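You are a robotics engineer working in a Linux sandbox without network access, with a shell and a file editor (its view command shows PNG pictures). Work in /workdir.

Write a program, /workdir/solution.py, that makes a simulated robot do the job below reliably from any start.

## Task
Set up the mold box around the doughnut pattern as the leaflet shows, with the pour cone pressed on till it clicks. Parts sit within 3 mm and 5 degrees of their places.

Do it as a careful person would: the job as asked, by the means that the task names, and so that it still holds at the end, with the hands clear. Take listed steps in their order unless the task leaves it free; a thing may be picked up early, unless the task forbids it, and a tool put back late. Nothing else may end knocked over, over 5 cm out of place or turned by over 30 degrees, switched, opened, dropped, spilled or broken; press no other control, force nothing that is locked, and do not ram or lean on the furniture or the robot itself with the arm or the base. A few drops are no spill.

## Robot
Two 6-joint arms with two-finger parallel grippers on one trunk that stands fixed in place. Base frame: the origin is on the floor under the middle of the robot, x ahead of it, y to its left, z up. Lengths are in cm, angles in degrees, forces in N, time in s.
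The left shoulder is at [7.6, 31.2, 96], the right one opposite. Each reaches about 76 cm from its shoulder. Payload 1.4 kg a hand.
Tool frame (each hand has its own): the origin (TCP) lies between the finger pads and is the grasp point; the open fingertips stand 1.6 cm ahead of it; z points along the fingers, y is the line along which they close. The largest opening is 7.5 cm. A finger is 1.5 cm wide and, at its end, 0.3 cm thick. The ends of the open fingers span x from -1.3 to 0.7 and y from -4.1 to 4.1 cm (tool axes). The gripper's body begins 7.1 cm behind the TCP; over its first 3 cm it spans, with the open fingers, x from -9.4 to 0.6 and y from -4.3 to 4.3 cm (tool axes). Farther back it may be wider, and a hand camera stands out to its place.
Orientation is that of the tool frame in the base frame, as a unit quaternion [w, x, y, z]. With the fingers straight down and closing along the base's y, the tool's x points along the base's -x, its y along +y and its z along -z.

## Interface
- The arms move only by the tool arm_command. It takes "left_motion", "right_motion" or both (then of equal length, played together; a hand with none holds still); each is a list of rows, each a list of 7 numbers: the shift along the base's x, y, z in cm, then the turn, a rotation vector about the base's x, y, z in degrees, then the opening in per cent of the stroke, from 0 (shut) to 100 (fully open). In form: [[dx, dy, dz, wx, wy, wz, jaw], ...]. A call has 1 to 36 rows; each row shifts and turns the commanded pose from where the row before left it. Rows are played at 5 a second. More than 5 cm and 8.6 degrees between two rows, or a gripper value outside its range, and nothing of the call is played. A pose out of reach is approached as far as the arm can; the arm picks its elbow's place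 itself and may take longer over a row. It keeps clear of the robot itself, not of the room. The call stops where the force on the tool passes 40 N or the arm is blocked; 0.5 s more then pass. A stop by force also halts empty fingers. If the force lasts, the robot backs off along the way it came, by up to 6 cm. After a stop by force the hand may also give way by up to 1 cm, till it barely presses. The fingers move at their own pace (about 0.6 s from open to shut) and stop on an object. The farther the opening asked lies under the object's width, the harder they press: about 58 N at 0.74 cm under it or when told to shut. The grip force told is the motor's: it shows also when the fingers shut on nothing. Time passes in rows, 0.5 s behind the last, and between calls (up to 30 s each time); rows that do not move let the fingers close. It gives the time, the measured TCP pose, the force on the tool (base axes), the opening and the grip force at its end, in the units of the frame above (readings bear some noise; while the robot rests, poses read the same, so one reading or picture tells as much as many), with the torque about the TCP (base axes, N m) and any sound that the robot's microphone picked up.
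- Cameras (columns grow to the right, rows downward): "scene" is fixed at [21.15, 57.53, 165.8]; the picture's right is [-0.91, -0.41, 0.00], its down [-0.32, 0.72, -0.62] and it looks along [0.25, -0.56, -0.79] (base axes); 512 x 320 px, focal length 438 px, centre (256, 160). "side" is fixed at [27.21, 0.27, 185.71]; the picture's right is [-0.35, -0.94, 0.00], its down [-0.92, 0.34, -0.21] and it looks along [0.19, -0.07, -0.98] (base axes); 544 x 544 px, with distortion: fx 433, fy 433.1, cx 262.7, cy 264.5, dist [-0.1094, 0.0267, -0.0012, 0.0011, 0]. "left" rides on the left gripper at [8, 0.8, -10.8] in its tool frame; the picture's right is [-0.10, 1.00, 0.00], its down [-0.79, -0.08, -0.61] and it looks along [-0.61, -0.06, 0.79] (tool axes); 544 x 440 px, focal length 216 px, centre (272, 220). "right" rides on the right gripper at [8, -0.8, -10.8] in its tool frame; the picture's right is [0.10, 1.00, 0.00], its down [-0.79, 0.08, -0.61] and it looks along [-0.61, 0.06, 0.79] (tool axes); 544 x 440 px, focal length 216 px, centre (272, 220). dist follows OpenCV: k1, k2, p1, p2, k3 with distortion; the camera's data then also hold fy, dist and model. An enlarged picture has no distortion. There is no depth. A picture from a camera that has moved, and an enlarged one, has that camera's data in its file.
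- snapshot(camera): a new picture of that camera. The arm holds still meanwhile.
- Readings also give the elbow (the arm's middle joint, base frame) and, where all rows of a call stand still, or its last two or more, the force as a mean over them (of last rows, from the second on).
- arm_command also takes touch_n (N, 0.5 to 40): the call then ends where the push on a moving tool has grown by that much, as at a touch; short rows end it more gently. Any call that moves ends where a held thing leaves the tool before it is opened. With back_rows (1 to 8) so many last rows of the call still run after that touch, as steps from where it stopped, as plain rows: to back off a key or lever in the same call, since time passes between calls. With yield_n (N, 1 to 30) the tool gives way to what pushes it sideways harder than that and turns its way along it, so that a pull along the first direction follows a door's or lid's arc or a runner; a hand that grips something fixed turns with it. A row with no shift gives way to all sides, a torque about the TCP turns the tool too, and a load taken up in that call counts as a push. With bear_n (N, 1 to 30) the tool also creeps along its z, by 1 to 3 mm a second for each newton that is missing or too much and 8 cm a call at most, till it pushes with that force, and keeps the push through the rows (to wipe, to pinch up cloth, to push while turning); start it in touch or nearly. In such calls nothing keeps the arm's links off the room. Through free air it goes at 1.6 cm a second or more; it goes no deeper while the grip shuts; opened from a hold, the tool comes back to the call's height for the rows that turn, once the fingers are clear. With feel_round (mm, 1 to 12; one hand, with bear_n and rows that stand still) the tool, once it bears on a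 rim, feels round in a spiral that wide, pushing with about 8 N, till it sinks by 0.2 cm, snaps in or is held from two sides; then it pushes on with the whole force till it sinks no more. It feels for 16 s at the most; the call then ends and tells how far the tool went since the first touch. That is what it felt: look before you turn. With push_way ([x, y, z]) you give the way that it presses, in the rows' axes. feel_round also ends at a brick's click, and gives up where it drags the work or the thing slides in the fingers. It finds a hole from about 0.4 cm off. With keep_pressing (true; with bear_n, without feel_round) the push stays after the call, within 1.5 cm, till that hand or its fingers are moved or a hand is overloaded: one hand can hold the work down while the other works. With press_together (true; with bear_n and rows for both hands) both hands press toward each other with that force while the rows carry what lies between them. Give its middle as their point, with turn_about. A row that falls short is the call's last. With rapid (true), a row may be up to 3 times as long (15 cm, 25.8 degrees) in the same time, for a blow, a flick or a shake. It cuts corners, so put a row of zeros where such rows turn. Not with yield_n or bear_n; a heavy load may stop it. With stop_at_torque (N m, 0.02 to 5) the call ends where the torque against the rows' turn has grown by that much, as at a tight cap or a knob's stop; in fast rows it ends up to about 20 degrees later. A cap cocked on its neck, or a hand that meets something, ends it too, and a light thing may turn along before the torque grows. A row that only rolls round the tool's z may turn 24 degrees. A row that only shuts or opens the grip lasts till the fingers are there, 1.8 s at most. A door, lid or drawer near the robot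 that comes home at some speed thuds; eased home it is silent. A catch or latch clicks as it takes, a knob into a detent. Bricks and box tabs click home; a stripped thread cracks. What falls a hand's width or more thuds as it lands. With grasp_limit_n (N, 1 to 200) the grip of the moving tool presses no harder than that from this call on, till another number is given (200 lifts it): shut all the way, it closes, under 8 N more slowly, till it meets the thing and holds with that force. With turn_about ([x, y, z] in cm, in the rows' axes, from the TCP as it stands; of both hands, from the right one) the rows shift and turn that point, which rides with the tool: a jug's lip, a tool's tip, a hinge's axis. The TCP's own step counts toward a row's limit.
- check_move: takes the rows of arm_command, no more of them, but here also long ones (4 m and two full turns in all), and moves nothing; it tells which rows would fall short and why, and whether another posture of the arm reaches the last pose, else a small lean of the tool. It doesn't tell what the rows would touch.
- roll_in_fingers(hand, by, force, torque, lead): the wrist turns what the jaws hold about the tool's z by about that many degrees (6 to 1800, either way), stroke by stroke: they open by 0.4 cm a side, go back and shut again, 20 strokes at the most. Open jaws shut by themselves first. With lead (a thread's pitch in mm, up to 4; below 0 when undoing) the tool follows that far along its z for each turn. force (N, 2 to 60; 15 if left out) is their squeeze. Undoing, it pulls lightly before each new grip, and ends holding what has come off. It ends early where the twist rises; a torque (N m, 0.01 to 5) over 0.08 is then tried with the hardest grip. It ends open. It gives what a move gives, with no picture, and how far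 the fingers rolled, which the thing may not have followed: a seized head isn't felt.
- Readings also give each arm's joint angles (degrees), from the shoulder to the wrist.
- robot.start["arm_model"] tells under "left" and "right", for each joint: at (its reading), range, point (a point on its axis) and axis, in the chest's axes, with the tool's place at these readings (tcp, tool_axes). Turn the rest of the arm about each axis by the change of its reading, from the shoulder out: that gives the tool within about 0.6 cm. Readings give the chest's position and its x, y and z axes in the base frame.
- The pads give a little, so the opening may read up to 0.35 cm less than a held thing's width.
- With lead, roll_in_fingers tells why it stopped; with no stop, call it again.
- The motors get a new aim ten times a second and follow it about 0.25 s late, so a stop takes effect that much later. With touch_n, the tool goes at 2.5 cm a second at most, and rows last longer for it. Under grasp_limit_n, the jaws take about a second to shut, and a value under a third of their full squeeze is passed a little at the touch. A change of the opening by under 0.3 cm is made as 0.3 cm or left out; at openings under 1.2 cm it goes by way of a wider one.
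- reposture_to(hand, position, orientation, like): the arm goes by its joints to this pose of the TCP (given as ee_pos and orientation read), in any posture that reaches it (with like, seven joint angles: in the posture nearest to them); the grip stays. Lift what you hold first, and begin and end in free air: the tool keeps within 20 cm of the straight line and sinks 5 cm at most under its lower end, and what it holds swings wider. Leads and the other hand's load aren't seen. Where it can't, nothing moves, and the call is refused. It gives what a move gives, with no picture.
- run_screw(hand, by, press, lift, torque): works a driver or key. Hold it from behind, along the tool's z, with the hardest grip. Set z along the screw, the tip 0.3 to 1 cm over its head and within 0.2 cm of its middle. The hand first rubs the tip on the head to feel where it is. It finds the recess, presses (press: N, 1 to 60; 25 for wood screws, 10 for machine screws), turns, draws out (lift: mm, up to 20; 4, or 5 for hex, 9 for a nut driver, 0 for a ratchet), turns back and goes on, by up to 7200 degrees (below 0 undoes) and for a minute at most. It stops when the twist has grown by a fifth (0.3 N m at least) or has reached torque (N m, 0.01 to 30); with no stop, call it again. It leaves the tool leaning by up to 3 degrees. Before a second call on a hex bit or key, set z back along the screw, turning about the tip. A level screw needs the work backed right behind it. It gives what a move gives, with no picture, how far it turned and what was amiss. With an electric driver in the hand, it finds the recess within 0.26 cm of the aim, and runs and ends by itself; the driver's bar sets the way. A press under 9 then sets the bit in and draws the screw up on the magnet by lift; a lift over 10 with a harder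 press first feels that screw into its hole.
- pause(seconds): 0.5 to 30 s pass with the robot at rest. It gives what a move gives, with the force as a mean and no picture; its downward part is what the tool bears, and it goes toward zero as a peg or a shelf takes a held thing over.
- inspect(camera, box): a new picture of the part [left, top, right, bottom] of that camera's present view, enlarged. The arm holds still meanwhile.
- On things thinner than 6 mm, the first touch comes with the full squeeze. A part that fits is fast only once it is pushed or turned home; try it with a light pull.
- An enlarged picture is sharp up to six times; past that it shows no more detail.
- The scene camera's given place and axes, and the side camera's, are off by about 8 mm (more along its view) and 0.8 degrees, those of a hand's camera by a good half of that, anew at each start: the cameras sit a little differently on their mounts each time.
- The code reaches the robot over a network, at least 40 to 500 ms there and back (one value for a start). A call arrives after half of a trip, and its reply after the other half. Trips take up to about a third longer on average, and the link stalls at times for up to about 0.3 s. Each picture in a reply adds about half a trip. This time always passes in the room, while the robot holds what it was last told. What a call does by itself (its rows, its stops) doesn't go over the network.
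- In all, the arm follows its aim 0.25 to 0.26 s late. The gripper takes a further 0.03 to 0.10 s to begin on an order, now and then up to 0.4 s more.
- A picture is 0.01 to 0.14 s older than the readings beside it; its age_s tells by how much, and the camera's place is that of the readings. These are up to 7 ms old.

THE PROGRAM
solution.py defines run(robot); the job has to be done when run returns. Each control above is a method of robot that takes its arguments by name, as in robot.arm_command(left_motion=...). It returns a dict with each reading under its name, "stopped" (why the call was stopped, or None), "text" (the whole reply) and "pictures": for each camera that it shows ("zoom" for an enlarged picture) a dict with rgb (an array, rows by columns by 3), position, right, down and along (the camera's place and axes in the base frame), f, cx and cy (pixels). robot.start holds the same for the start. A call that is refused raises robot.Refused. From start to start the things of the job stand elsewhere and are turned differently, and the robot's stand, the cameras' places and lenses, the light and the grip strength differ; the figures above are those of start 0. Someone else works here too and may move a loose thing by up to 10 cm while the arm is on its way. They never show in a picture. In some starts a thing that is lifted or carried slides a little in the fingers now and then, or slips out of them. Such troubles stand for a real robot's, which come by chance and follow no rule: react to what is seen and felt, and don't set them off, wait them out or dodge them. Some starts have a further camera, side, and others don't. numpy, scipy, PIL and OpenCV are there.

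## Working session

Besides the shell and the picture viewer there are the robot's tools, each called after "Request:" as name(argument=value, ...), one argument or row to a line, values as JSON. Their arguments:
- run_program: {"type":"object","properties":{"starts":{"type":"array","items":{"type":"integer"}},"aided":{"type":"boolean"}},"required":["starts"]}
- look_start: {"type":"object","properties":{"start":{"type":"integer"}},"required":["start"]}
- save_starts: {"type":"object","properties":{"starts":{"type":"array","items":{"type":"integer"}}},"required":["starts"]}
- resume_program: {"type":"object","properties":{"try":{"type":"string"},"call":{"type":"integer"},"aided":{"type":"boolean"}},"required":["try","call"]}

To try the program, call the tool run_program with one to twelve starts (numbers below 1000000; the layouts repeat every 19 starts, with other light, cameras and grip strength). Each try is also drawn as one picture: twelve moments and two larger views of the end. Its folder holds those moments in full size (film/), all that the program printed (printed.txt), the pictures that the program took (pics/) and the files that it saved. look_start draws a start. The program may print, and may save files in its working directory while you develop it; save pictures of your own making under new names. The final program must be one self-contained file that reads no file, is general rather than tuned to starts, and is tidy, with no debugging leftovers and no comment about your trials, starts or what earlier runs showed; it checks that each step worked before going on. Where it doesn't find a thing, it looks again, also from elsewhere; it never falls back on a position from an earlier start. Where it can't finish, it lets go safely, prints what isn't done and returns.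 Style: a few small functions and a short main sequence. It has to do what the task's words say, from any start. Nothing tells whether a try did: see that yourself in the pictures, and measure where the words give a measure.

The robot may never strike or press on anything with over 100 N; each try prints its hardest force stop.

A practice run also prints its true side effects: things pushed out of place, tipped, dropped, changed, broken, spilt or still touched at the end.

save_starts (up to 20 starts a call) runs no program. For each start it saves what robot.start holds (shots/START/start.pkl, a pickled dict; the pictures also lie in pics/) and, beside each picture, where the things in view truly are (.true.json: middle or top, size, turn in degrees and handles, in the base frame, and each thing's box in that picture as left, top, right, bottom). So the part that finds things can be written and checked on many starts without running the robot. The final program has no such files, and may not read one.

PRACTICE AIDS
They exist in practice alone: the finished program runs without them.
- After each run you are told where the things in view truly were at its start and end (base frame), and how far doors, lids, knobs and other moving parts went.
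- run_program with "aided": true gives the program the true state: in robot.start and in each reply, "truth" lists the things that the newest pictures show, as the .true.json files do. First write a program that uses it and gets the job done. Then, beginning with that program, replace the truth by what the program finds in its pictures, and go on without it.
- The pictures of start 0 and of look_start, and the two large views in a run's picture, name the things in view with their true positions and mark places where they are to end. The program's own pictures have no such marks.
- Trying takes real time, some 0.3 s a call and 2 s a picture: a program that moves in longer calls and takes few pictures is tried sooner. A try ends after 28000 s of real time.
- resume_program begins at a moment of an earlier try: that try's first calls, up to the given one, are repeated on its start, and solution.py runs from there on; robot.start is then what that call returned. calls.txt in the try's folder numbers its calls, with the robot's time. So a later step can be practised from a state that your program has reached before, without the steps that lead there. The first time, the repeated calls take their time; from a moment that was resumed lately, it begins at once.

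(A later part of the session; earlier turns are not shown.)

Request:
run_program(
  starts=[93,94,95,96,97,98,99,100,101,102,103,104],
)

```text
start 93: the program ran to its end; ended at 1110 s after 404 calls; force stops 0; side effects: none; picture: runs/061_start93/film.png
truly, at the start (base frame, cm): doughnut pattern middle [50.2, -15.2, 74.9], turned -172.0 degrees; corner post middle [66.6, 2.5, 77.5], turned 157.0 degrees; corner post middle [63.1, 17.6, 77.5], turned 38.0 degrees; corner post middle [43.2, -15.4, 77.5], turned -112.0 degrees; corner post middle [40.1, -21.3, 77.5], turned 128.0 degrees; mold panel middle [49.2, 30.5, 77.3], turned 29.0 degrees; mold panel middle [50.9, 27.4, 77.3], turned 29.0 degrees; mold panel middle [52.6, 24.2, 77.3], turned 29.0 degrees; mold panel middle [54.4, 21.1, 77.3], turned 29.0 degrees; pour cone middle [58.2, -15.4, 75.8], turned -82.0 degrees; letter c block middle [41.8, -43.5, 75.6], turned -90.0 degrees; letter a block middle [41.8, -36.0, 75.6], turned -90.0 degrees; display sign middle [49.8, 61.2, 83.5], turned 180.0 degrees; letter t block middle [50.3, -43.5, 75.6], turned -90.0 degrees; letter m block middle [50.3, -36.0, 75.6], turned -90.0 degrees; tube lid middle [40.8, 71.0, 74.7], turned 180.0 degrees
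truly, at the end (base frame, cm): doughnut pattern middle [52.9, 5.6, 77.1], turned -141.0 degrees; corner post middle [46.8, -0.5, 78.3], turned 90.0 degrees; corner post middle [58.8, 11.4, 78.3], turned 0.0 degrees; corner post middle [58.8, -0.5, 78.3], turned -90.0 degrees; corner post middle [46.8, 11.5, 78.3], turned 180.0 degrees; mold panel middle [52.9, -0.5, 79.0], turned 1.0 degrees; mold panel middle [46.9, 5.6, 79.0], turned -90.0 degrees; mold panel middle [58.8, 5.5, 79.0], turned 90.0 degrees; mold panel middle [52.9, 11.5, 79.0], turned -1.0 degrees; pour cone middle [52.8, 5.5, 79.8], turned -66.0 degrees; letter c block middle [41.8, -43.5, 75.6], turned -90.0 degrees; letter a block middle [41.8, -36.0, 75.6], turned -90.0 degrees; letter t block middle [50.3, -43.5, 75.6], turned -90.0 degrees; letter m block middle [50.3, -36.0, 75.6], turned -90.0 degrees; display sign middle [49.8, 61.2, 83.5], turned 180.0 degrees; slotted block middle [51.8, 25.7, 74.8], turned -61.0 degrees
The mold box is set up.

start 94: the program ran to its end; ended at 1572 s after 529 calls; force stops 1, the hardest at 40 N; side effects: none; picture: runs/061_start94/film.png
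truly, at the start (base frame, cm): doughnut pattern middle [52.0, -24.3, 74.9], turned -37.0 degrees; corner post middle [40.4, -13.7, 77.5], turned -158.0 degrees; corner post middle [42.2, -36.2, 77.5], turned 147.0 degrees; corner post middle [64.0, 4.5, 77.5], turned -20.0 degrees; corner post middle [65.2, -37.3, 77.5], turned -82.0 degrees; mold panel middle [54.1, 16.9, 77.3], turned 6.0 degrees; mold panel middle [54.5, 13.3, 77.3], turned 6.0 degrees; mold panel middle [54.9, 9.7, 77.3], turned 6.0 degrees; mold panel middle [55.3, 6.1, 77.3], turned 6.0 degrees; pour cone middle [51.9, -37.8, 75.8], turned -100.0 degrees; display sign middle [54.8, 46.2, 83.5], turned 180.0 degrees; tube lid middle [45.8, 56.0, 74.7], turned 180.0 degrees; sign rest middle [54.8, 46.5, 75.0], turned -90.0 degrees; ballast weight middle [45.8, 65.0, 75.4], turned 180.0 degrees; mold base middle [57.8, -9.5, 76.5], turned -90.0 degrees; letter a block middle [46.8, -51.0, 75.6], turned -90.0 degrees
truly, at the end (base frame, cm): doughnut pattern middle [57.9, -9.5, 77.1], turned -21.0 degrees; corner post middle [63.8, -3.6, 78.3], turned 180.0 degrees; corner post middle [51.8, -15.5, 78.3], turned 180.0 degrees; corner post middle [51.8, -3.5, 78.3], turned 0.0 degrees; corner post middle [63.8, -15.5, 78.3], turned -90.0 degrees; mold panel middle [57.9, -3.5, 79.0], turned -1.0 degrees; mold panel middle [63.8, -9.6, 79.0], turned 90.0 degrees; mold panel middle [57.9, -15.5, 79.0], turned 0.0 degrees; mold panel middle [51.8, -9.4, 79.0], turned 90.0 degrees; pour cone middle [57.8, -9.5, 79.8], turned 90.0 degrees; display sign middle [54.8, 46.2, 83.5], turned 180.0 degrees; tube lid middle [45.8, 56.0, 74.7], turned 180.0 degrees; letter a block middle [46.8, -51.0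, 75.6], turned -90.0 degrees; sign rest middle [54.8, 46.5, 75.0], turned -90.0 degrees; letter c block middle [46.8, -58.5, 75.6], turned -90.0 degrees; ballast weight middle [45.8, 65.0, 75.4], turned 180.0 degrees
#99 Setback: the cone is not where it was.
The mold box is set up.

start 95: the program ran to its end; ended at 1019 s after 420 calls; force stops 0; side effects: none; picture: runs/061_start95/film.png
truly, at the start (base frame, cm): doughnut pattern middle [42.8, -25.4, 74.9], turned 26.0 degrees; corner post middle [49.6, 17.4, 77.5], turned -23.0 degrees; corner post middle [66.3, 2.7, 77.5], turned -17.0 degrees; corner post middle [55.7, -13.7, 77.5], turned 31.0 degrees; corner post middle [45.2, -13.8, 77.5], turned -169.0 degrees; mold panel middle [59.6, 33.8, 77.3], turned -23.0 degrees; mold panel middle [58.2, 30.5, 77.3], turned -23.0 degrees; mold panel middle [56.8, 27.2, 77.3], turned -23.0 degrees; mold panel middle [55.4, 23.9, 77.3], turned -23.0 degrees; pour cone middle [46.2, -7.9, 75.8], turned 124.0 degrees; letter c block middle [41.8, -43.5, 75.6], turned -90.0 degrees; letter a block middle [41.8, -36.0, 75.6], turned -90.0 degrees; letter t block middle [50.3, -43.5, 75.6], turned -90.0 degrees; display sign middle [49.8, 61.2, 83.5], turned 180.0 degrees; letter m block middle [50.3, -36.0, 75.6], turned -90.0 degrees; tube lid middle [40.8, 71.0, 74.7], turned 180.0 degrees
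truly, at the end (base frame, cm): doughnut pattern middle [52.9, 5.5, 77.1], turned 43.0 degrees; corner post middle [58.8, 11.5, 78.3], turned 0.0 degrees; corner post middle [46.8, 11.5, 78.3], turned 0.0 degrees; corner post middle [58.8, -0.5, 78.3], turned 0.0 degrees; corner post middle [46.8, -0.5, 78.3], turned -180.0 degrees; mold panel middle [46.8, 5.4, 79.0], turned -90.0 degrees; mold panel middle [52.9, 11.5, 79.0], turned -1.0 degrees; mold panel middle [52.9, -0.5, 79.0], turned 0.0 degrees; mold panel middle [58.8, 5.5, 79.0], turned -90.0 degrees; pour cone middle [52.8, 5.5, 79.8], turned 156.0 degrees; letter c block middle [41.8, -43.5, 75.6], turned -90.0 degrees; letter a block middle [41.8, -36.0, 75.6], turned -90.0 degrees; display sign middle [49.8, 61.2, 83.5], turned 180.0 degrees; letter t block middle [50.3, -43.5, 75.6], turned -90.0 degrees; letter m block middle [50.3, -36.0, 75.6], turned -90.0 degrees; sign rest middle [49.8, 61.5, 75.0], turned -90.0 degrees
The mold box is set up.

start 96: the program ran to its end; ended at 1733 s after 667 calls; force stops 0; side effects: none; picture: runs/061_start96/film.png
truly, at the start (base frame, cm): doughnut pattern middle [40.6, -13.9, 74.9], turned 172.0 degrees; corner post middle [55.5, -11.6, 77.5], turned 19.0 degrees; corner post middle [46.8, 13.9, 77.5], turned -45.0 degrees; corner post middle [48.4, -33.2, 77.5], turned 8.0 degrees; corner post middle [33.9, -27.9, 77.5], turned -176.0 degrees; mold panel middle [56.1, 24.6, 77.3], turned 6.0 degrees; mold panel middle [56.5, 21.0, 77.3], turned 6.0 degrees; mold panel middle [56.9, 17.5, 77.3], turned 6.0 degrees; mold panel middle [57.3, 13.9, 77.3], turned 6.0 degrees; pour cone middle [38.5, -32.7, 75.8], turned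 -54.0 degrees; mold base middle [47.8, 0.5, 76.5], turned -90.0 degrees; slotted block middle [56.7, 19.2, 74.8], turned -84.0 degrees; letter a block middle [36.8, -41.0, 75.6], turned -90.0 degrees; letter m block middle [45.3, -41.0, 75.6], turned -90.0 degrees; display sign middle [44.8, 56.2, 83.5], turned 180.0 degrees; letter c block middle [36.8, -48.5, 75.6], turned -90.0 degrees
truly, at the end (base frame, cm): doughnut pattern middle [47.9, 0.5, 77.1], turned 176.0 degrees; corner post middle [41.8, -5.5, 78.3], turned 0.0 degrees; corner post middle [41.8, 6.5, 78.3], turned -180.0 degrees; corner post middle [53.8, -5.5, 78.3], turned 0.0 degrees; corner post middle [53.8, 6.5, 78.3], turned -90.0 degrees; mold panel middle [53.8, 0.5, 79.0], turned -91.0 degrees; mold panel middle [47.9, 15.1, 74.2], turned -15.0 degrees; mold panel middle [41.8, 0.4, 79.0], turned -90.0 degrees; mold panel middle [47.8, -5.5, 79.0], turned 0.0 degrees; pour cone middle [47.8, 0.5, 79.8], turned -4.0 degrees; display sign middle [44.8, 56.2, 83.5], turned 180.0 degrees; letter a block middle [36.8, -41.0, 75.6], turned -90.0 degrees; letter c block middle [36.8, -48.5, 75.6], turned -90.0 degrees; letter m block middle [45.3, -41.0, 75.6], turned -90.0 degrees; letter t block middle [45.3, -48.5, 75.6], turned -90.0 degrees; sign rest middle [44.8, 56.5, 75.0], turned -90.0 degrees
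#235 Setback: the post slipped out of the fingers.
#512 Setback: the panel is not in its seat.
The mold box is set up.

start 97: the program ran to its end; ended at 1503 s after 562 calls; force stops 0; side effects: none; picture: runs/061_start97/film.png
truly, at the start (base frame, cm): doughnut pattern middle [42.0, -29.6, 74.9], turned 135.0 degrees; corner post middle [51.9, -33.7, 77.5], turned 177.0 degrees; corner post middle [37.6, -38.8, 77.5], turned -33.0 degrees; corner post middle [32.7, -15.4, 77.5], turned 12.0 degrees; corner post middle [46.7, -41.2, 77.5], turned -86.0 degrees; mold panel middle [57.7, 17.6, 77.3], turned -30.0 degrees; mold panel middle [56.0, 14.5, 77.3], turned -30.0 degrees; mold panel middle [54.2, 11.4, 77.3], turned -30.0 degrees; mold panel middle [52.4, 8.2, 77.3], turned -30.0 degrees; pour cone middle [64.0, -33.5, 75.8], turned -81.0 degrees; display sign middle [44.8, 46.2, 83.5], turned 180.0 degrees; sign rest middle [44.8, 46.5, 75.0], turned -90.0 degrees; tube lid middle [35.8, 56.0, 74.7], turned 180.0 degrees; tube lid middle [44.6, 56.0, 74.7], turned 180.0 degrees; mold base middle [47.8, -9.5, 76.5], turned -90.0 degrees; letter a block middle [36.8, -51.0, 75.6], turned -90.0 degrees
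truly, at the end (base frame, cm): doughnut pattern middle [47.9, -9.5, 77.1], turned 164.0 degrees; corner post middle [41.8, -15.5, 78.3], turned -179.0 degrees; corner post middle [54.0, -3.4, 78.4], turned 0.0 degrees; corner post middle [41.6, -3.5, 78.4], turned 90.0 degrees; corner post middle [53.8, -15.7, 78.3], turned -90.0 degrees; mold panel middle [57.7, 17.6, 77.3], turned -30.0 degrees; mold panel middle [48.1, -3.4, 80.3], turned 0.0 degrees; mold panel middle [54.2, 11.4, 77.3], turned -30.0 degrees; mold panel middle [53.9, -9.5, 81.3], turned -93.0 degrees; pour cone middle [47.8, -9.5, 79.8], turned -23.0 degrees; display sign middle [44.8, 46.2, 83.5], turned 180.0 degrees; letter a block middle [36.8, -51.0, 75.6], turned -90.0 degrees; letter c block middle [36.8, -58.5, 75.6], turned -90.0 degrees; letter m block middle [45.3, -51.0, 75.6], turned -90.0 degrees; sign rest middle [44.8, 46.5, 75.0], turned -90.0 degrees; tube lid middle [35.8, 56.0, 74.7], turned 180.0 degrees
#338 Setback: the panel is not in its seat.
Setback: the base plate was not found.
Setback: the base plate was not found.
Setback: the base plate was not found.
dev stop

start 98: the program ran to its end; ended at 1102 s after 386 calls; force stops 0; side effects: none; picture: runs/061_start98/film.png
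truly, at the start (base frame, cm): doughnut pattern middle [40.2, -33.2, 74.9], turned 97.0 degrees; corner post middle [36.5, -12.5, 77.5], turned 146.0 degrees; corner post middle [50.8, -23.2, 77.5], turned 47.0 degrees; corner post middle [44.3, -13.5, 77.5], turned 179.0 degrees; corner post middle [50.4, -31.8, 77.5], turned -25.0 degrees; mold panel middle [51.7, 27.4, 77.3], turned 12.0 degrees; mold panel middle [52.4, 23.9, 77.3], turned 12.0 degrees; mold panel middle [53.2, 20.4, 77.3], turned 12.0 degrees; mold panel middle [53.9, 16.9, 77.3], turned 12.0 degrees; pour cone middle [56.8, -28.2, 75.8], turned -119.0 degrees; letter c block middle [36.8, -48.5, 75.6], turned -90.0 degrees; letter a block middle [36.8, -41.0, 75.6], turned -90.0 degrees; mold base middle [47.8, 0.5, 76.5], turned -90.0 degrees; letter t block middle [45.3, -48.5, 75.6], turned -90.0 degrees; letter m block middle [45.3, -41.0, 75.6], turned -90.0 degrees; slotted block middle [52.8, 22.1, 74.8], turned -78.0 degrees
truly, at the end (base frame, cm): doughnut pattern middle [47.8, 0.6, 77.1], turned 152.0 degrees; corner post middle [53.8, 6.5, 78.3], turned 180.0 degrees; corner post middle [41.8, 6.5, 78.3], turned 90.0 degrees; corner post middle [53.8, -5.5, 78.3], turned -180.0 degrees; corner post middle [41.8, -5.5, 78.3], turned 0.0 degrees; mold panel middle [53.8, 0.6, 79.0], turned -90.0 degrees; mold panel middle [41.9, 0.4, 79.0], turned -90.0 degrees; mold panel middle [47.9, -5.5, 79.0], turned 0.0 degrees; mold panel middle [47.9, 6.5, 79.0], turned 0.0 degrees; pour cone middle [47.8, 0.5, 79.8], turned -79.0 degrees; letter a block middle [36.8, -41.0, 75.6], turned -90.0 degrees; letter c block middle [36.8, -48.5, 75.6], turned -90.0 degrees; letter m block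 middle [45.3, -41.0, 75.6], turned -90.0 degrees; display sign middle [44.8, 56.2, 83.5], turned 180.0 degrees; letter t block middle [45.3, -48.5, 75.6], turned -90.0 degrees; brass thumb nut middle [53.8, -46.0, 74.7], turned 180.0 degrees
The mold box is set up.

start 99: the program ran to its end; ended at 2338 s after 825 calls; force stops 0; side effects: none; picture: runs/061_start99/film.png
truly, at the start (base frame, cm): doughnut pattern middle [53.5, -26.9, 74.9], turned -166.0 degrees; corner post middle [34.9, -34.7, 77.5], turned 20.0 degrees; corner post middle [60.4, -15.1, 77.5], turned -76.0 degrees; corner post middle [28.8, -11.1, 77.5], turned -155.0 degrees; corner post middle [49.7, -40.7, 77.5], turned 60.0 degrees; mold panel middle [56.6, 17.0, 77.3], turned -15.0 degrees; mold panel middle [55.6, 13.5, 77.3], turned -15.0 degrees; mold panel middle [54.7, 10.0, 77.3], turned -15.0 degrees; mold panel middle [53.7, 6.5, 77.3], turned -15.0 degrees; pour cone middle [42.5, -23.8, 75.8], turned 61.0 degrees; display sign middle [44.8, 46.2, 83.5], turned 180.0 degrees; tube lid middle [35.8, 56.0, 74.7], turned 180.0 degrees; sign rest middle [44.8, 46.5, 75.0], turned -90.0 degrees; tube lid middle [44.6, 56.0, 74.7], turned 180.0 degrees; ballast weight middle [35.8, 65.0, 75.4], turned 180.0 degrees; mold base middle [47.8, -9.5, 76.5], turned -90.0 degrees
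truly, at the end (base frame, cm): doughnut pattern middle [47.9, -9.4, 77.1], turned -135.0 degrees; corner post middle [53.8, -15.5, 78.3], turned 90.0 degrees; corner post middle [41.8, -15.5, 78.3], turned -90.0 degrees; corner post middle [41.8, -3.5, 78.3], turned -89.0 degrees; corner post middle [53.8, -3.5, 78.3], turned 90.0 degrees; mold panel middle [47.9, -15.5, 79.0], turned 1.0 degrees; mold panel middle [41.9, -9.6, 79.0], turned -90.0 degrees; mold panel middle [47.9, -3.5, 79.0], turned -1.0 degrees; mold panel middle [53.8, -9.5, 79.0], turned 90.0 degrees; pour cone middle [47.8, -9.5, 79.8], turned 74.0 degrees; display sign middle [44.8, 46.2, 83.5], turned 180.0 degrees; letter a block middle [36.8, -51.0, 75.6], turned -90.0 degrees; tube lid middle [35.8, 56.0, 74.7], turned 180.0 degrees; sign rest middle [44.8, 46.5, 75.0], turned -90.0 degrees; letter m block middle [45.3, -51.0, 75.6], turned -90.0 degrees; letter c block middle [36.8, -58.5, 75.6], turned -90.0 degrees
#324 Setback: the panel is not in its seat.
#567 Setback: the panel did not go in.
#746 Setback: the panel is not in its seat.
The mold box is set up.

start 100: the program ran to its end; ended at 2052 s after 765 calls; force stops 3, the hardest at 40 N; side effects: none; picture: runs/061_start100/film.png
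truly, at the start (base frame, cm): doughnut pattern middle [37.6, -14.9, 74.9], turned 162.0 degrees; corner post middle [57.3, -29.2, 77.5], turned -46.0 degrees; corner post middle [60.7, -3.4, 77.5], turned 61.0 degrees; corner post middle [44.5, -26.1, 77.5], turned -128.0 degrees; corner post middle [46.2, -12.4, 77.5], turned -135.0 degrees; mold panel middle [58.9, 26.4, 77.3], turned -14.0 degrees; mold panel middle [58.0, 22.9, 77.3], turned -14.0 degrees; mold panel middle [57.1, 19.4, 77.3], turned -14.0 degrees; mold panel middle [56.3, 15.9, 77.3], turned -14.0 degrees; pour cone middle [46.2, -18.6, 75.8], turned 137.0 degrees; letter c block middle [36.8, -48.5, 75.6], turned -90.0 degrees; letter a block middle [36.8, -41.0, 75.6], turned -90.0 degrees; display sign middle [44.8, 56.2, 83.5], turned 180.0 degrees; letter t block middle [45.3, -48.5, 75.6], turned -90.0 degrees; letter m block middle [45.3, -41.0, 75.6], turned -90.0 degrees; sign rest middle [44.8, 56.5, 75.0], turned -90.0 degrees
truly, at the end (base frame, cm): doughnut pattern middle [47.8, 0.5, 77.1], turned -180.0 degrees; corner post middle [53.8, -5.5, 78.3], turned -90.0 degrees; corner post middle [41.8, -5.5, 78.3], turned 0.0 degrees; corner post middle [41.8, 6.5, 78.3], turned -90.0 degrees; corner post middle [53.8, 6.5, 78.3], turned -90.0 degrees; mold panel middle [41.8, 0.6, 79.0], turned -90.0 degrees; mold panel middle [53.8, 0.5, 79.0], turned -90.0 degrees; mold panel middle [47.9, 6.5, 79.0], turned 0.0 degrees; mold panel middle [47.9, -5.5, 79.0], turned 1.0 degrees; pour cone middle [47.8, 0.5, 79.8], turned 95.0 degrees; display sign middle [44.8, 56.2, 83.5], turned 180.0 degrees; letter a block middle [36.8, -41.0, 75.6], turned -90.0 degrees; letter c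 block middle [36.8, -48.5, 75.6], turned -90.0 degrees; letter m block middle [45.3, -41.0, 75.6], turned -90.0 degrees; sign rest middle [44.8, 56.5, 75.0], turned -90.0 degrees; letter t block middle [45.3, -48.5, 75.6], turned -90.0 degrees
#282 Setback: the panel is not in its seat.
#373 Setback: the base plate is not where it was.
#514 Setback: the panel is not in its seat.
The mold box is set up.

start 101: the program ran to its end; ended at 1252 s after 442 calls; force stops 0; side effects: none; picture: runs/061_start101/film.png
truly, at the start (base frame, cm): doughnut pattern middle [37.0, -8.7, 74.9], turned 12.0 degrees; corner post middle [70.8, 4.4, 77.5], turned -114.0 degrees; corner post middle [60.3, -26.2, 77.5], turned -176.0 degrees; corner post middle [46.0, -23.0, 77.5], turned 17.0 degrees; corner post middle [52.9, -18.6, 77.5], turned 67.0 degrees; mold panel middle [46.0, 24.0, 77.3], turned 33.0 degrees; mold panel middle [47.9, 21.0, 77.3], turned 33.0 degrees; mold panel middle [49.9, 17.9, 77.3], turned 33.0 degrees; mold panel middle [51.8, 14.9, 77.3], turned 33.0 degrees; pour cone middle [45.3, -12.0, 75.8], turned 102.0 degrees; display sign middle [54.8, 56.2, 83.5], turned 180.0 degrees; letter c block middle [46.8, -48.5, 75.6], turned -90.0 degrees; letter a block middle [46.8, -41.0, 75.6], turned -90.0 degrees; tube lid middle [45.8, 66.0, 74.7], turned 180.0 degrees; sign rest middle [54.8, 56.5, 75.0], turned -90.0 degrees; letter t block middle [55.3, -48.5, 75.6], turned -90.0 degrees
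truly, at the end (base frame, cm): doughnut pattern middle [57.9, 0.4, 77.1], turned 1.0 degrees; corner post middle [63.8, 6.4, 78.3], turned -90.0 degrees; corner post middle [51.8, 6.5, 78.3], turned -180.0 degrees; corner post middle [63.8, -5.5, 78.3], turned 0.0 degrees; corner post middle [51.8, -5.5, 78.3], turned 90.0 degrees; mold panel middle [51.9, 0.4, 79.0], turned -90.0 degrees; mold panel middle [57.9, 6.4, 79.0], turned 0.0 degrees; mold panel middle [63.8, 0.4, 79.0], turned 90.0 degrees; mold panel middle [57.9, -5.5, 79.0], turned 0.0 degrees; pour cone middle [57.8, 0.5, 79.8], turned 104.0 degrees; display sign middle [54.8, 56.2, 83.5], turned 180.0 degrees; letter a block middle [46.8, -41.0, 75.6], turned -90.0 degrees; letter c block middle [46.8, -48.5, 75.6], turned -90.0 degrees; sign rest middle [54.8, 56.5, 75.0], turned -90.0 degrees; tube lid middle [45.8, 66.0, 74.7], turned 180.0 degrees; slotted block middle [49.0, 19.3, 74.8], turned -57.0 degrees
The mold box is set up.

start 102: the program ran to its end; ended at 1696 s after 622 calls; force stops 0; side effects: none; picture: runs/061_start102/film.png
truly, at the start (base frame, cm): doughnut pattern middle [28.5, -23.8, 74.9], turned -69.0 degrees; corner post middle [39.9, -16.7, 77.5], turned 50.0 degrees; corner post middle [35.2, -22.4, 77.5], turned -127.0 degrees; corner post middle [43.3, -23.1, 77.5], turned 12.0 degrees; corner post middle [40.5, -12.4, 77.5], turned -95.0 degrees; mold panel middle [33.9, 31.0, 77.3], turned 27.0 degrees; mold panel middle [35.5, 27.8, 77.3], turned 27.0 degrees; mold panel middle [37.1, 24.6, 77.3], turned 27.0 degrees; mold panel middle [38.8, 21.4, 77.3], turned 27.0 degrees; pour cone middle [53.1, -19.6, 75.8], turned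 56.0 degrees; letter c block middle [36.8, -43.5, 75.6], turned -90.0 degrees; letter a block middle [36.8, -36.0, 75.6], turned -90.0 degrees; slotted block middle [36.3, 26.2, 74.8], turned -63.0 degrees; mold base middle [47.8, 5.5, 76.5], turned -90.0 degrees; letter t block middle [45.3, -43.5, 75.6], turned -90.0 degrees; letter m block middle [45.3, -36.0, 75.6], turned -90.0 degrees
truly, at the end (base frame, cm): doughnut pattern middle [47.8, 5.6, 77.1], turned -89.0 degrees; corner post middle [41.8, -0.5, 78.3], turned 90.0 degrees; corner post middle [53.8, 11.5, 78.3], turned -90.0 degrees; corner post middle [53.8, -0.5, 78.3], turned 0.0 degrees; corner post middle [41.8, 11.5, 78.3], turned 0.0 degrees; mold panel middle [47.9, -0.5, 79.0], turned 1.0 degrees; mold panel middle [47.9, 11.5, 79.0], turned 0.0 degrees; mold panel middle [41.9, 5.5, 79.0], turned -90.0 degrees; mold panel middle [53.8, 5.6, 79.0], turned -90.0 degrees; pour cone middle [47.8, 5.5, 79.8], turned 114.0 degrees; letter c block middle [36.8, -43.5, 75.6], turned -90.0 degrees; letter a block middle [36.8, -36.0, 75.6], turned -90.0 degrees; letter t block middle [45.3, -43.5, 75.6], turned -90.0 degrees; letter m block middle [45.3, -36.0, 75.6], turned -90.0 degrees; display sign middle [44.8, 61.2, 83.5], turned 180.0 degrees; slotted block middle [36.3, 26.2, 74.8], turned -63.0 degrees
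#95 Setback: the cone is not where it was.
#507 Setback: the panel is not in its seat.
The mold box is set up.

start 103: the program ran to its end; ended at 2011 s after 724 calls; force stops 0; side effects: none; picture: runs/061_start103/film.png
truly, at the start (base frame, cm): doughnut pattern middle [41.8, -28.7, 74.9], turned -129.0 degrees; corner post middle [52.7, 21.4, 77.5], turned -146.0 degrees; corner post middle [38.7, -14.9, 77.5], turned 0.0 degrees; corner post middle [61.1, -10.7, 77.5], turned 55.0 degrees; corner post middle [61.0, -22.4, 77.5], turned -153.0 degrees; mold panel middle [45.0, 29.5, 77.3], turned -22.0 degrees; mold panel middle [43.6, 26.1, 77.3], turned -22.0 degrees; mold panel middle [42.3, 22.8, 77.3], turned -22.0 degrees; mold panel middle [41.0, 19.4, 77.3], turned -22.0 degrees; pour cone middle [35.9, -8.5, 75.8], turned -140.0 degrees; display sign middle [49.8, 61.2, 83.5], turned 180.0 degrees; slotted block middle [43.0, 24.5, 74.8], turned -112.0 degrees; letter a block middle [41.8, -36.0, 75.6], turned -90.0 degrees; sign rest middle [49.8, 61.5, 75.0], turned -90.0 degrees; tube lid middle [40.8, 71.0, 74.7], turned 180.0 degrees; letter m block middle [50.3, -36.0, 75.6], turned -90.0 degrees
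truly, at the end (base frame, cm): 
#264 Setback: the post is not in its seat.
#348 Setback: the post is not where it was.
#445 Setback: the post slipped out of the fingers.
The mold box is set up.

start 104: the program ran to its end; ended at 1058 s after 399 calls; force stops 0; side effects: none; picture: runs/061_start104/film.png
truly, at the start (base frame, cm): doughnut pattern middle [52.0, -8.7, 74.9], turned 81.0 degrees; corner post middle [47.0, -22.5, 77.5], turned -113.0 degrees; corner post middle [40.0, -13.2, 77.5], turned -112.0 degrees; corner post middle [48.7, -15.6, 77.5], turned 23.0 degrees; corner post middle [68.2, -15.6, 77.5], turned 116.0 degrees; mold panel middle [40.9, 30.9, 77.3], turned 3.0 degrees; mold panel middle [41.1, 27.3, 77.3], turned 3.0 degrees; mold panel middle [41.3, 23.7, 77.3], turned 3.0 degrees; mold panel middle [41.5, 20.1, 77.3], turned 3.0 degrees; pour cone middle [32.2, -0.8, 75.8], turned -113.0 degrees; letter c block middle [36.8, -43.5, 75.6], turned -90.0 degrees; slotted block middle [41.2, 25.5, 74.8], turned -87.0 degrees; letter a block middle [36.8, -36.0, 75.6], turned -90.0 degrees; letter t block middle [45.3, -43.5, 75.6], turned -90.0 degrees; mold base middle [47.8, 5.5, 76.5], turned -90.0 degrees; letter m block middle [45.3, -36.0, 75.6], turned -90.0 degrees
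truly, at the end (base frame, cm): doughnut pattern middle [47.9, 5.5, 77.1], turned 80.0 degrees; corner post middle [41.8, -0.5, 78.3], turned -91.0 degrees; corner post middle [41.8, 11.5, 78.3], turned -90.0 degrees; corner post middle [53.8, 11.5, 78.3], turned 90.0 degrees; corner post middle [53.8, -0.5, 78.3], turned 90.0 degrees; mold panel middle [47.9, -0.5, 79.0], turned 0.0 degrees; mold panel middle [41.9, 5.4, 79.0], turned -90.0 degrees; mold panel middle [47.9, 11.5, 79.0], turned -1.0 degrees; mold panel middle [53.8, 5.6, 79.0], turned -90.0 degrees; pour cone middle [47.8, 5.5, 79.8], turned -99.0 degrees; letter c block middle [36.8, -43.5, 75.6], turned -90.0 degrees; letter a block middle [36.8, -36.0, 75.6], turned -90.0 degrees; letter t block middle [45.3, -43.5, 75.6], turned -90.0 degrees; letter m block middle [45.3, -36.0, 75.6], turned -90.0 degrees; display sign middle [44.8, 61.2, 83.5], turned 180.0 degrees; slotted block middle [41.2, 25.4, 74.8], turned -87.0 degrees
The mold box is set up.
```

```bash
cd /workdir/dev; cat stats.py | head -5; python3 stats.py 061; for s in 96 97; do echo == $s; grep -n -A60 -m1 ' panel ' ../runs/061_start$s/log.txt | cut -c1-150; done
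```

```text
import sys,re,glob,collections
ent=collections.defaultdict(list); sup=collections.defaultdict(list)
for d in sorted(sum([glob.glob('/workdir/runs/'+a+'*') for a in sys.argv[1:]],[])):
    try: L=open(d+'/log.txt').read().split('\n')
    except: continue
61_start100     TROUBLE 282 the panel is not in its seat
61_start100     TROUBLE 373 the base plate is not where it was
61_start100     TROUBLE 514 the panel is not in its seat
61_start100 #468 panel l1.6 t40 a0 h-11>-87 [59. 21.]>[56. -2.] entries 2
61_start100 #632 panel l0.5 t25 a0 h-11>3 [58. 14.]>[50. -8.] entries 2
61_start100 #717 panel l0.4 t25 a0 h-11>-87 [60. 25.]>[44. -2.] entries 2
61_start101 #323 panel l0.9 t30 a0 h38>5 [48. 21.]>[59.  7.] entries 2
61_start101 #370 panel l0.9 t30 a0 h38>-85 [45. 24.]>[53.  1.] entries 5
61_start102     TROUBLE 95 the cone is not where it was
61_start102 #173 cone r2.2 t25 a-0 h-15>44 [ 44. -16.]>[47.  5.] entries 2
61_start102 #333 panel l1.0 t25 a0 h26>-91 [38. 21.]>[53.  5.] entries 2
61_start102 #409 panel l0.4 t25 a0 h26>-1 [33. 31.]>[47. -1.] entries 2
61_start102     TROUBLE 507 the panel is not in its seat
61_start102 #451 panel l0.7 t25 a0 h26>-91 [37. 25.]>[41.  5.] entries 3
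61_start103 #103 cone l0.1 t20 a-0 h-60>-34 [35. -9.]>[53.  4.] entries 2
61_start103     TROUBLE 264 the post is not in its seat
61_start103     TROUBLE 348 the post is not where it was
61_start103     TROUBLE 445 the post slipped out of the fingers
61_start103 #588 panel l0.4 t25 a0 h-26>-7 [44. 22.]>[53. 11.] entries 2
61_start103 #633 panel l0.5 t25 a0 h-26>-7 [45. 25.]>[52. -1.] entries 3
61_start104 #358 panel l0.4 t25 a0 h1>-92 [43. 26.]>[42.  4.] entries 2
061_start93 #284 panel l0.9 t30 a0 h29>1 [48. 33.]>[52.  1.] entries 2
061_start94     TROUBLE 99 the cone is not where it was
061_start94 #202 cone r2.1 t45 a-0 h-90>31 [ 53. -24.]>[ 59. -11.] entries 2
061_start94 #443 panel l1.1 t40 a0 h8>1 [54. 15.]>[59. -5.] entries 2
061_start95 #303 panel l0.7 t30 a0 h-21>2 [55. 29.]>[52.  1.] entries 2
061_start96     TROUBLE 235 the post slipped out of the fingers
061_start96 #377 panel l1.5 t40 a0 h9>-87 [56. 26.]>[55.  1.] entries 2
061_start96 #422 panel l0.7 t25 a0 h9>3 [58. 15.]>[49. -5.] entries 3
061_start96     TROUBLE 512 the panel is not in its seat
061_start97 #96 cone r0.7 t30 a-0 h-30>29 [ 62. -32.]>[46. -8.] entries 2
061_start97 #253 panel l5.1 t50 a-4 h-31>-91 [51. 10.]>[52. -8.] L4 entries 2
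061_start97     TROUBLE 338 the panel is not in its seat
061_start97 #296 panel l0.5 t25 a0 h-31>-1 [55. 16.]>[46. -2.] entries 2
061_start98 #239 panel l1.1 t35 a0 h8>-94 [54. 25.]>[54. -2.] entries 2
061_start99     TROUBLE 324 the panel is not in its seat
061_start99 #276 panel l2.1 t50 a0 h-15>0 [57. 17.]>[ 48. -16.] entries 2
061_start99 #400 panel l0.5 t25 a0 h-16>0 [55. 10.]>[48. -4.] entries 2
061_start99     TROUBLE 567 the panel did not go in
061_start99 #448 panel l0.3 t25 a0 h-16>-90 [56. 13.]>[ 42. -10.] entries 9
061_start99     TROUBLE 746 the panel is not in its seat
061_start99 #664 panel l0.7 t35 a0 h-16>-90 [58. 16.]>[ 42. -10.] entries 5
doughnut Counter({1: 12})
cone Counter({1: 8, 2: 4})
post Counter({1: 49})
panel Counter({1: 28, 2: 17, 3: 3, 5: 2, 9: 1})
('doughnut', 'seen') 24 [0.72, 0.73, 0.76, 0.79, 0.79, 0.81, 0.82, 0.83]
('doughnut', 'seated') 12 [0.65, 0.68, 0.69, 0.69, 0.7, 0.72, 0.72, 0.74]
('cone', 'seen') 28 [0, 0, 0.85, 0.88, 0.9, 0.91, 0.92, 0.92]
('post', 'seen') 107 [0, 0.62, 0.62, 0.65, 0.66, 0.66, 0.69, 0.69]
('post', 'seated') 49 [0.74, 0.75, 0.76, 0.78, 0.79, 0.8, 0.8, 0.81]
('panel', 'seen') 104 [0.53, 0.59, 0.71, 0.72, 0.74, 0.76, 0.76, 0.77]
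('panel', 'seated') 50 [0, 0, 0, 0.48, 0.61, 0.67, 0.69, 0.7]
== 96
66:#377 panel l1.5 t40 a0 h9>-87 [56. 26.]>[55.  1.]
67-    align sighting 0.3 False
68-  seen (array([ 0.31, -0.48, -0.06]), '0.98')
69-    align sighting 0.3 False
70-  seen (array([ 0.01, -0.05,  0.08]), '0.91')
71-    align set_in 0.3 [ 0.1  0.2 -0.1  0.3 -0.   0. ]
72-    align take_aim 0.12 [-0.  -0.1  0.   0.   0.  -0. ]
73-  entered [-0.38 -0.87  4.48] False
74-    align take_aim 0.12 [ 0.1  0.1 -0.   0.1  0.   0. ]
75-  entered [-0.22 -0.21  4.65] True
76-  letgo z 76.34
77-  seated (array([ 0.06, -0.02,  0.03]), '0.96')
78-#422 panel l0.7 t25 a0 h9>3 [58. 15.]>[49. -5.]
79-  seen (array([ 1.01, -0.34,  0.29]), '0.97')
80-  seen (array([ 0.13, -0.01,  0.02]), '0.97')
81-    align set_in 0.3 [ 0.   0.  -0.2  0.4  0.2  0.1]
82-    align take_aim 0.12 [ 0.  -0.   0.   0.1 -0.   0. ]
83-  entered [-0.16  0.6   5.27] False
84-    align take_aim 0.12 [ 0.1  0.1 -0.   0.1 -0.   0.1]
85-  entered [ 0.66 -0.22  5.5 ] False
86-    align take_aim 0.12 [ 0.  -0.   0.   0.  -0.1  0.1]
87-  entered [-0.37  0.16  4.69] True
88-  letgo z 76.43
89-  seated (array([ 0.01, -0.08,  0.07]), '0.86')
90-#479 panel l0.5 t25 a0 h9>3 [57. 22.]>[49.  7.]
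91-  seen (array([ 0.82, -0.4 , -0.02]), '0.95')
92-  seen (array([0.01, 0.03, 0.01]), '0.96')
93-    align set_in 0.3 [-0.1  0.1 -0.2  0.3  0.1  0. ]
94-    align take_aim 0.12 [ 0.1  0.  -0.   0.  -0.1  0. ]
95-  entered [-0.02  0.31  5.09] True
96-  letgo z 78.77
97-  seated None
98-TROUBLE 512 the panel is not in its seat
99-survey 2 8 [('panel', array([48.5,  6.4, 80.5]), 140)]
100-#596 panel l5.4 t60 a0 h1>3 [47.  7.]>[49.  7.] L8
101-  seen (array([-0.49,  0.52,  0.42]), '0.87')
102-  seen (array([-0.21,  0.02,  0.93]), '0.93')
103-    align set_in 0.3 [ 0.2  0.1  0.8 -0.  -0.2 -0.1]
104-    align take_aim 0.12 [-0.  -0.   0.   0.1  0.1 -0. ]
105-  entered [0.01 0.31 5.17] True
106-  letgo z 81.24
107-    align sighting 0.3 False
108-  seated (array([0.03, 0.  , 0.06]), '0.48')
109-#630 panel l0.5 t25 a0 h13>-87 [58. 18.]>[43.  1.]
110-    align sighting 0.3 False
111-  seen (array([-0.11, -0.08,  0.07]), '0.96')
112-  seen (array([-0.01, -0.06,  0.01]), '0.96')
113-    align set_in 0.3 False
114-    align set_in 0.9 [ 0.3  0.4 -0.1 -0.6  0.7 -0.4]
115-    align take_aim 0.12 False
116-    align take_aim 0.4 False
117-  entered [-0.18 -0.12  4.86] True
118-  letgo z 76.27
119-  seated (array([0.04, 0.05, 0.09]), '0.97')
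== 97
58:#253 panel l5.1 t50 a-4 h-31>-91 [51. 10.]>[52. -8.] L4
59-  seen (array([ 0.13, -0.25,  0.01]), '0.87')
60-  seen (array([0.08, 0.  , 0.04]), '0.88')
61-    align set_in 0.3 [-0.   0.1 -0.1  0.4 -0.1  0.2]
62-    align take_aim 0.12 [-0.1 -0.  -0.   0.   0.  -0. ]
63-  entered [ 0.17 -0.2   5.35] False
64-    align take_aim 0.12 [ 0.  0. -0.  0.  0. -0.]
65-  entered [-0.31 -0.11  4.6 ] True
66-  letgo z 79.55
67-  seated (array([-0.23,  0.02,  0.32]), '0.61')
68-#296 panel l0.5 t25 a0 h-31>-1 [55. 16.]>[46. -2.]
69-    align sighting 0.3 False
70-  seen (array([ 0.27, -0.24, -0.12]), '0.91')
71-    align sighting 0.3 False
72-  seen (array([-0.03, -0.26,  0.02]), '0.87')
73-    align set_in 0.3 [-0.1  0.1 -0.2  0.3  0.1 -0.2]
74-    align take_aim 0.12 [ 0.1  0.1 -0.  -0.  -0.1  0.1]
75-  entered [-0.13  0.45  5.47] False
76-    align take_aim 0.12 [ 0.1  0.1  0.   0.  -0.  -0. ]
77-  entered [0.04 0.28 5.03] True
78-  letgo z 77.42
79-    align sighting 0.3 False
80-  seated (array([0.43, 0.18, 1.46]), '0.74')
81-TROUBLE 338 the panel is not in its seat
```

View /workdir/runs/061_start103/film.png

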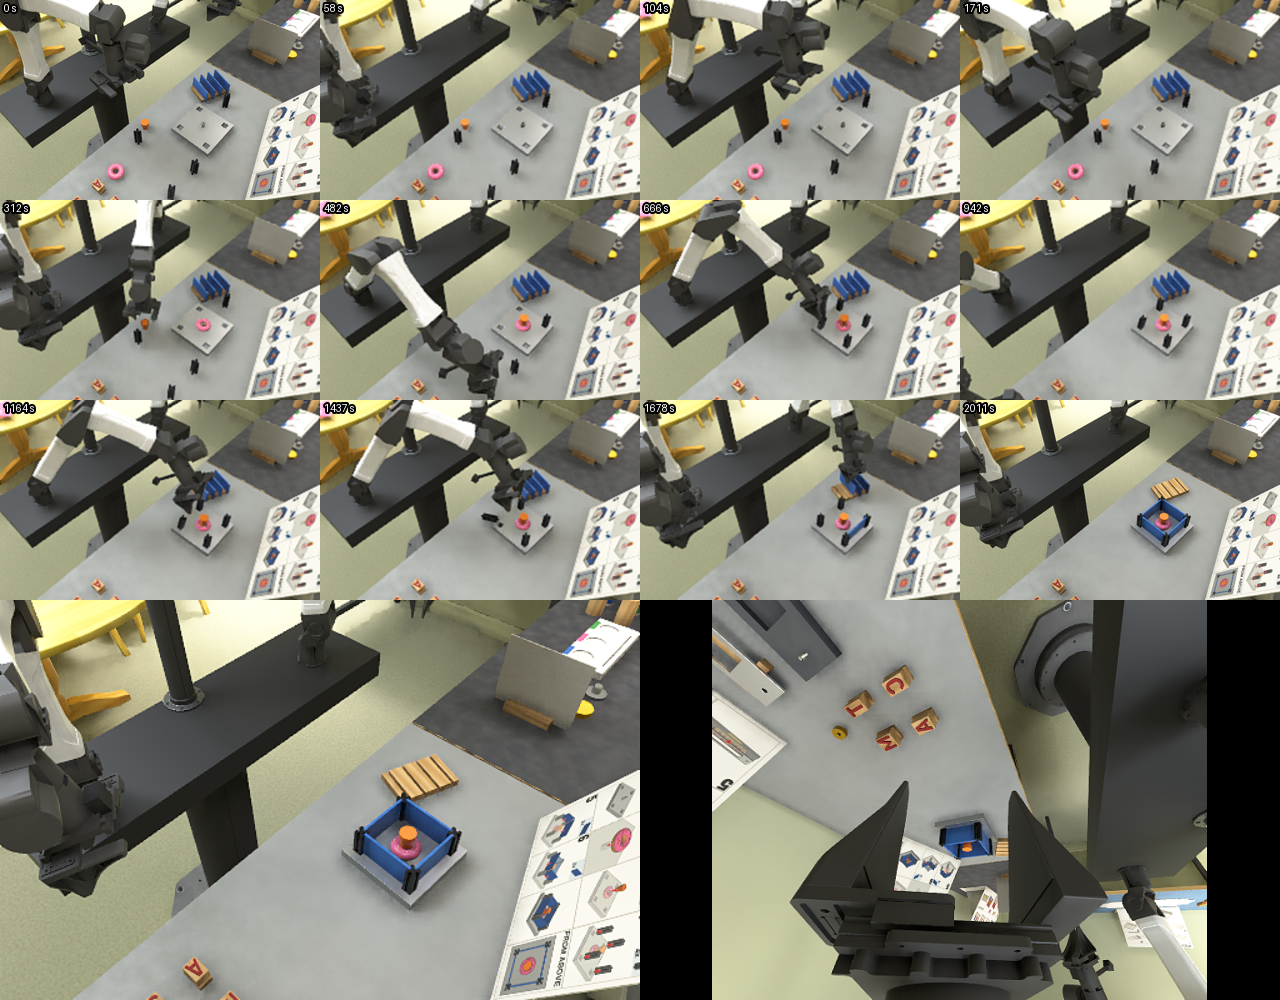

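```bash
cd /workdir/dev; python3 stats.py 044 | grep Counter; for s in 99 100 102; do echo == $s; grep -A200 -m1 ' panel ' ../runs/061_start$s/log.txt | grep -v 'seen\|take_aim 0.12 \[\|align sighting' | cut -c1-110; done
```

```text
doughnut Counter({1: 12})
cone Counter({1: 9, 2: 3})
post Counter({1: 47, 4: 1})
panel Counter({1: 44, 2: 4, 6: 1})
== 99
#239 panel r2.5 t45 a0 h-15>90 [54.  6.]>[ 54. -10.]
    align set_in 0.3 [ 0.2  0.2  0.2 -0.  -0.1 -0.3]
  entered [-0.39  0.2   4.48] True
  letgo z 76.18
  seated (array([ 0.06,  0.  , -0.02]), '0.81')
#276 panel l2.1 t50 a0 h-15>0 [57. 17.]>[ 48. -16.]
    align set_in 0.3 [-0.1 -0.  -0.2  0.6  0.1 -0.3]
  entered [-0.07  0.55  5.17] False
  entered [-0.48  0.28  4.43] True
  letgo z 76.29
  seated None
TROUBLE 324 the panel is not in its seat
survey 2 8 []
#400 panel l0.5 t25 a0 h-16>0 [55. 10.]>[48. -4.]
    align set_in 0.3 [-0.1 -0.  -0.2  0.3  0.1 -0.2]
  entered [-0.12  0.62  5.32] False
  entered [-0.35  0.27  4.64] True
  letgo z 76.22
  seated (array([ 0.  , -0.01,  0.02]), '0.80')
#448 panel l0.3 t25 a0 h-16>-90 [56. 13.]>[ 42. -10.]
    align set_in 0.3 [-0.2  0.2 -0.2  0.3  0.2 -0.1]
  entered [-0.16 -0.68  5.23] False
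  entered [-0.29 -0.46  5.19] True
  entered [-0.05 -0.74  5.14] False
  entered [ 0.2  -0.65  5.11] False
  entered [-0.72 -0.75  4.55] False
  entered [ 0.15 -0.66  5.14] False
  entered [0.52 0.15 5.6 ] False
  entered [ 0.23 -0.49  5.23] False
  entered [ 0.02 -0.49  5.2 ] True
TROUBLE 567 the panel did not go in
    align take_aim 0.12 False
    align take_aim 0.4 False
  letgo z 74.87
survey 1 9 []
#664 panel l0.7 t35 a0 h-16>-90 [58. 16.]>[ 42. -10.]
    align set_in 0.3 [-0.1  0.1 -0.2  0.3  0.2 -0. ]
  entered [-0.12 -0.63  5.13] False
  entered [-0.22 -0.76  5.02] False
  entered [-0.02 -0.45  5.04] True
  entered [ 0.06 -0.39  5.11] True
  entered [-0.05  0.02  4.95] True
  letgo z 76.54
  seated None
TROUBLE 746 the panel is not in its seat
survey 0 10 []
== 100
#248 panel l0.7 t30 a0 h-11>-87 [59. 18.]>[56. -2.]
    align set_in 0.3 [-0.3  0.4 -0.2  0.4  0.1 -0. ]
  entered [0.11 0.12 4.64] True
  letgo z 77.13
  seated (array([-0.03,  0.06,  1.5 ]), '0.86')
TROUBLE 282 the panel is not in its seat
survey 4 6 [('panel', array([55.5, -1.5, 80.4]), 178)]
#355 panel l5.9 t20 a-1 h-86>-87 [56. -2.]>[56. -1.] L8
    align set_in 0.3 False
    align set_in 0.9 False
TROUBLE 373 the base plate is not where it was
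  letgo z 74.77
survey 4 6 []
#468 panel l1.6 t40 a0 h-11>-87 [59. 21.]>[56. -2.]
    align set_in 0.3 [-0.2  0.2 -0.1 -0.1 -0.1  0.2]
  entered [-0.77 -0.72  4.26] False
  entered [-0.25 -0.18  4.67] True
  letgo z 77.13
  seated (array([-0.1 , -0.19,  1.02]), '0.71')
TROUBLE 514 the panel is not in its seat
survey 4 6 [('panel', array([56. , -1.8, 80.5]), 176)]
#596 panel r3.6 t45 a0 h95>93 [56. -2.]>[56. -2.]
    align set_in 0.3 [-0.1 -0.1 -0.3 -0.1  0.1 -0.3]
  entered [-0.39  0.37  4.44] True
  letgo z 76.18
  seated (array([-0.01, -0.  , -0.03]), '0.86')
#632 panel l0.5 t25 a0 h-11>3 [58. 14.]>[50. -8.]
    align set_in 0.3 [-0.3  0.  -0.2  0.3  0.2 -0. ]
  entered [-0.04  0.59  5.26] False
  entered [-0.45  0.23  4.5 ] True
  letgo z 76.22
  seated (array([0.  , 0.  , 0.02]), '0.85')
#680 panel l0.2 t25 a0 h-11>3 [59. 18.]>[50.  4.]
    align set_in 0.3 [-0.1 -0.2 -0.2  0.1  0.  -0. ]
  entered [-0.37  0.18  4.86] True
  letgo z 76.25
  seated (array([ 0.01, -0.04,  0.08]), '0.70')
#717 panel l0.4 t25 a0 h-11>-87 [60. 25.]>[44. -2.]
    align set_in 0.3 [-0.   0.2 -0.2  0.1  0.2  0. ]
  entered [-0.71 -1.03  4.58] False
  entered [-0.19 -0.36  4.73] True
  letgo z 76.11
  seated (array([0.05, 0.05, 0.05]), '0.94')
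== 102
#333 panel l1.0 t25 a0 h26>-91 [38. 21.]>[53.  5.]
    align set_in 0.3 [-0.3  0.1 -0.2  0.6  0.2  0.1]
  entered [-0.28 -0.78  4.53] False
  entered [ 0.03 -0.12  4.96] True
  letgo z 76.42
  seated (array([ 0.03, -0.04,  0.03]), '0.96')
#377 panel l0.5 t25 a0 h26>-1 [35. 28.]>[47. 11.]
    align set_in 0.3 [-0.2  0.1 -0.2  0.4  0.3  0. ]
  entered [-0.26  0.08  4.87] True
  letgo z 76.27
  seated (array([ 0.06, -0.04,  0.05]), '0.85')
#409 panel l0.4 t25 a0 h26>-1 [33. 31.]>[47. -1.]
    align set_in 0.3 [-0.3  0.  -0.4  0.2  0.7 -0.4]
  entered [0.03 0.4  5.25] False
  entered [-0.08  0.14  4.81] True
  letgo z 76.41
  seated (array([ 0.04, -0.02,  0.09]), '0.89')
#451 panel l0.7 t25 a0 h26>-91 [37. 25.]>[41.  5.]
    align set_in 0.3 [-0.1  0.2 -0.3  0.7  0.2  0. ]
  entered [-0.39 -0.96  4.76] False
  entered [ 0.02 -0.22  5.23] False
  entered [ 0.16 -0.19  5.16] True
  letgo z 78.69
  seated (array([-0.02,  0.25, -0.78]), '0.69')
TROUBLE 507 the panel is not in its seat
survey 1 9 [('panel', array([41.2,  5.7, 81.9]), 45)]
#588 panel r2.8 t25 a0 h95>89 [41.  8.]>[41.  5.]
    align set_in 0.3 [-0.  -0.1 -0.4 -0.2  0.5 -0.3]
  entered [-0.41  0.32  4.68] True
  letgo z 76.42
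  seated (array([0.06, 0.02, 0.12]), '0.85')
```

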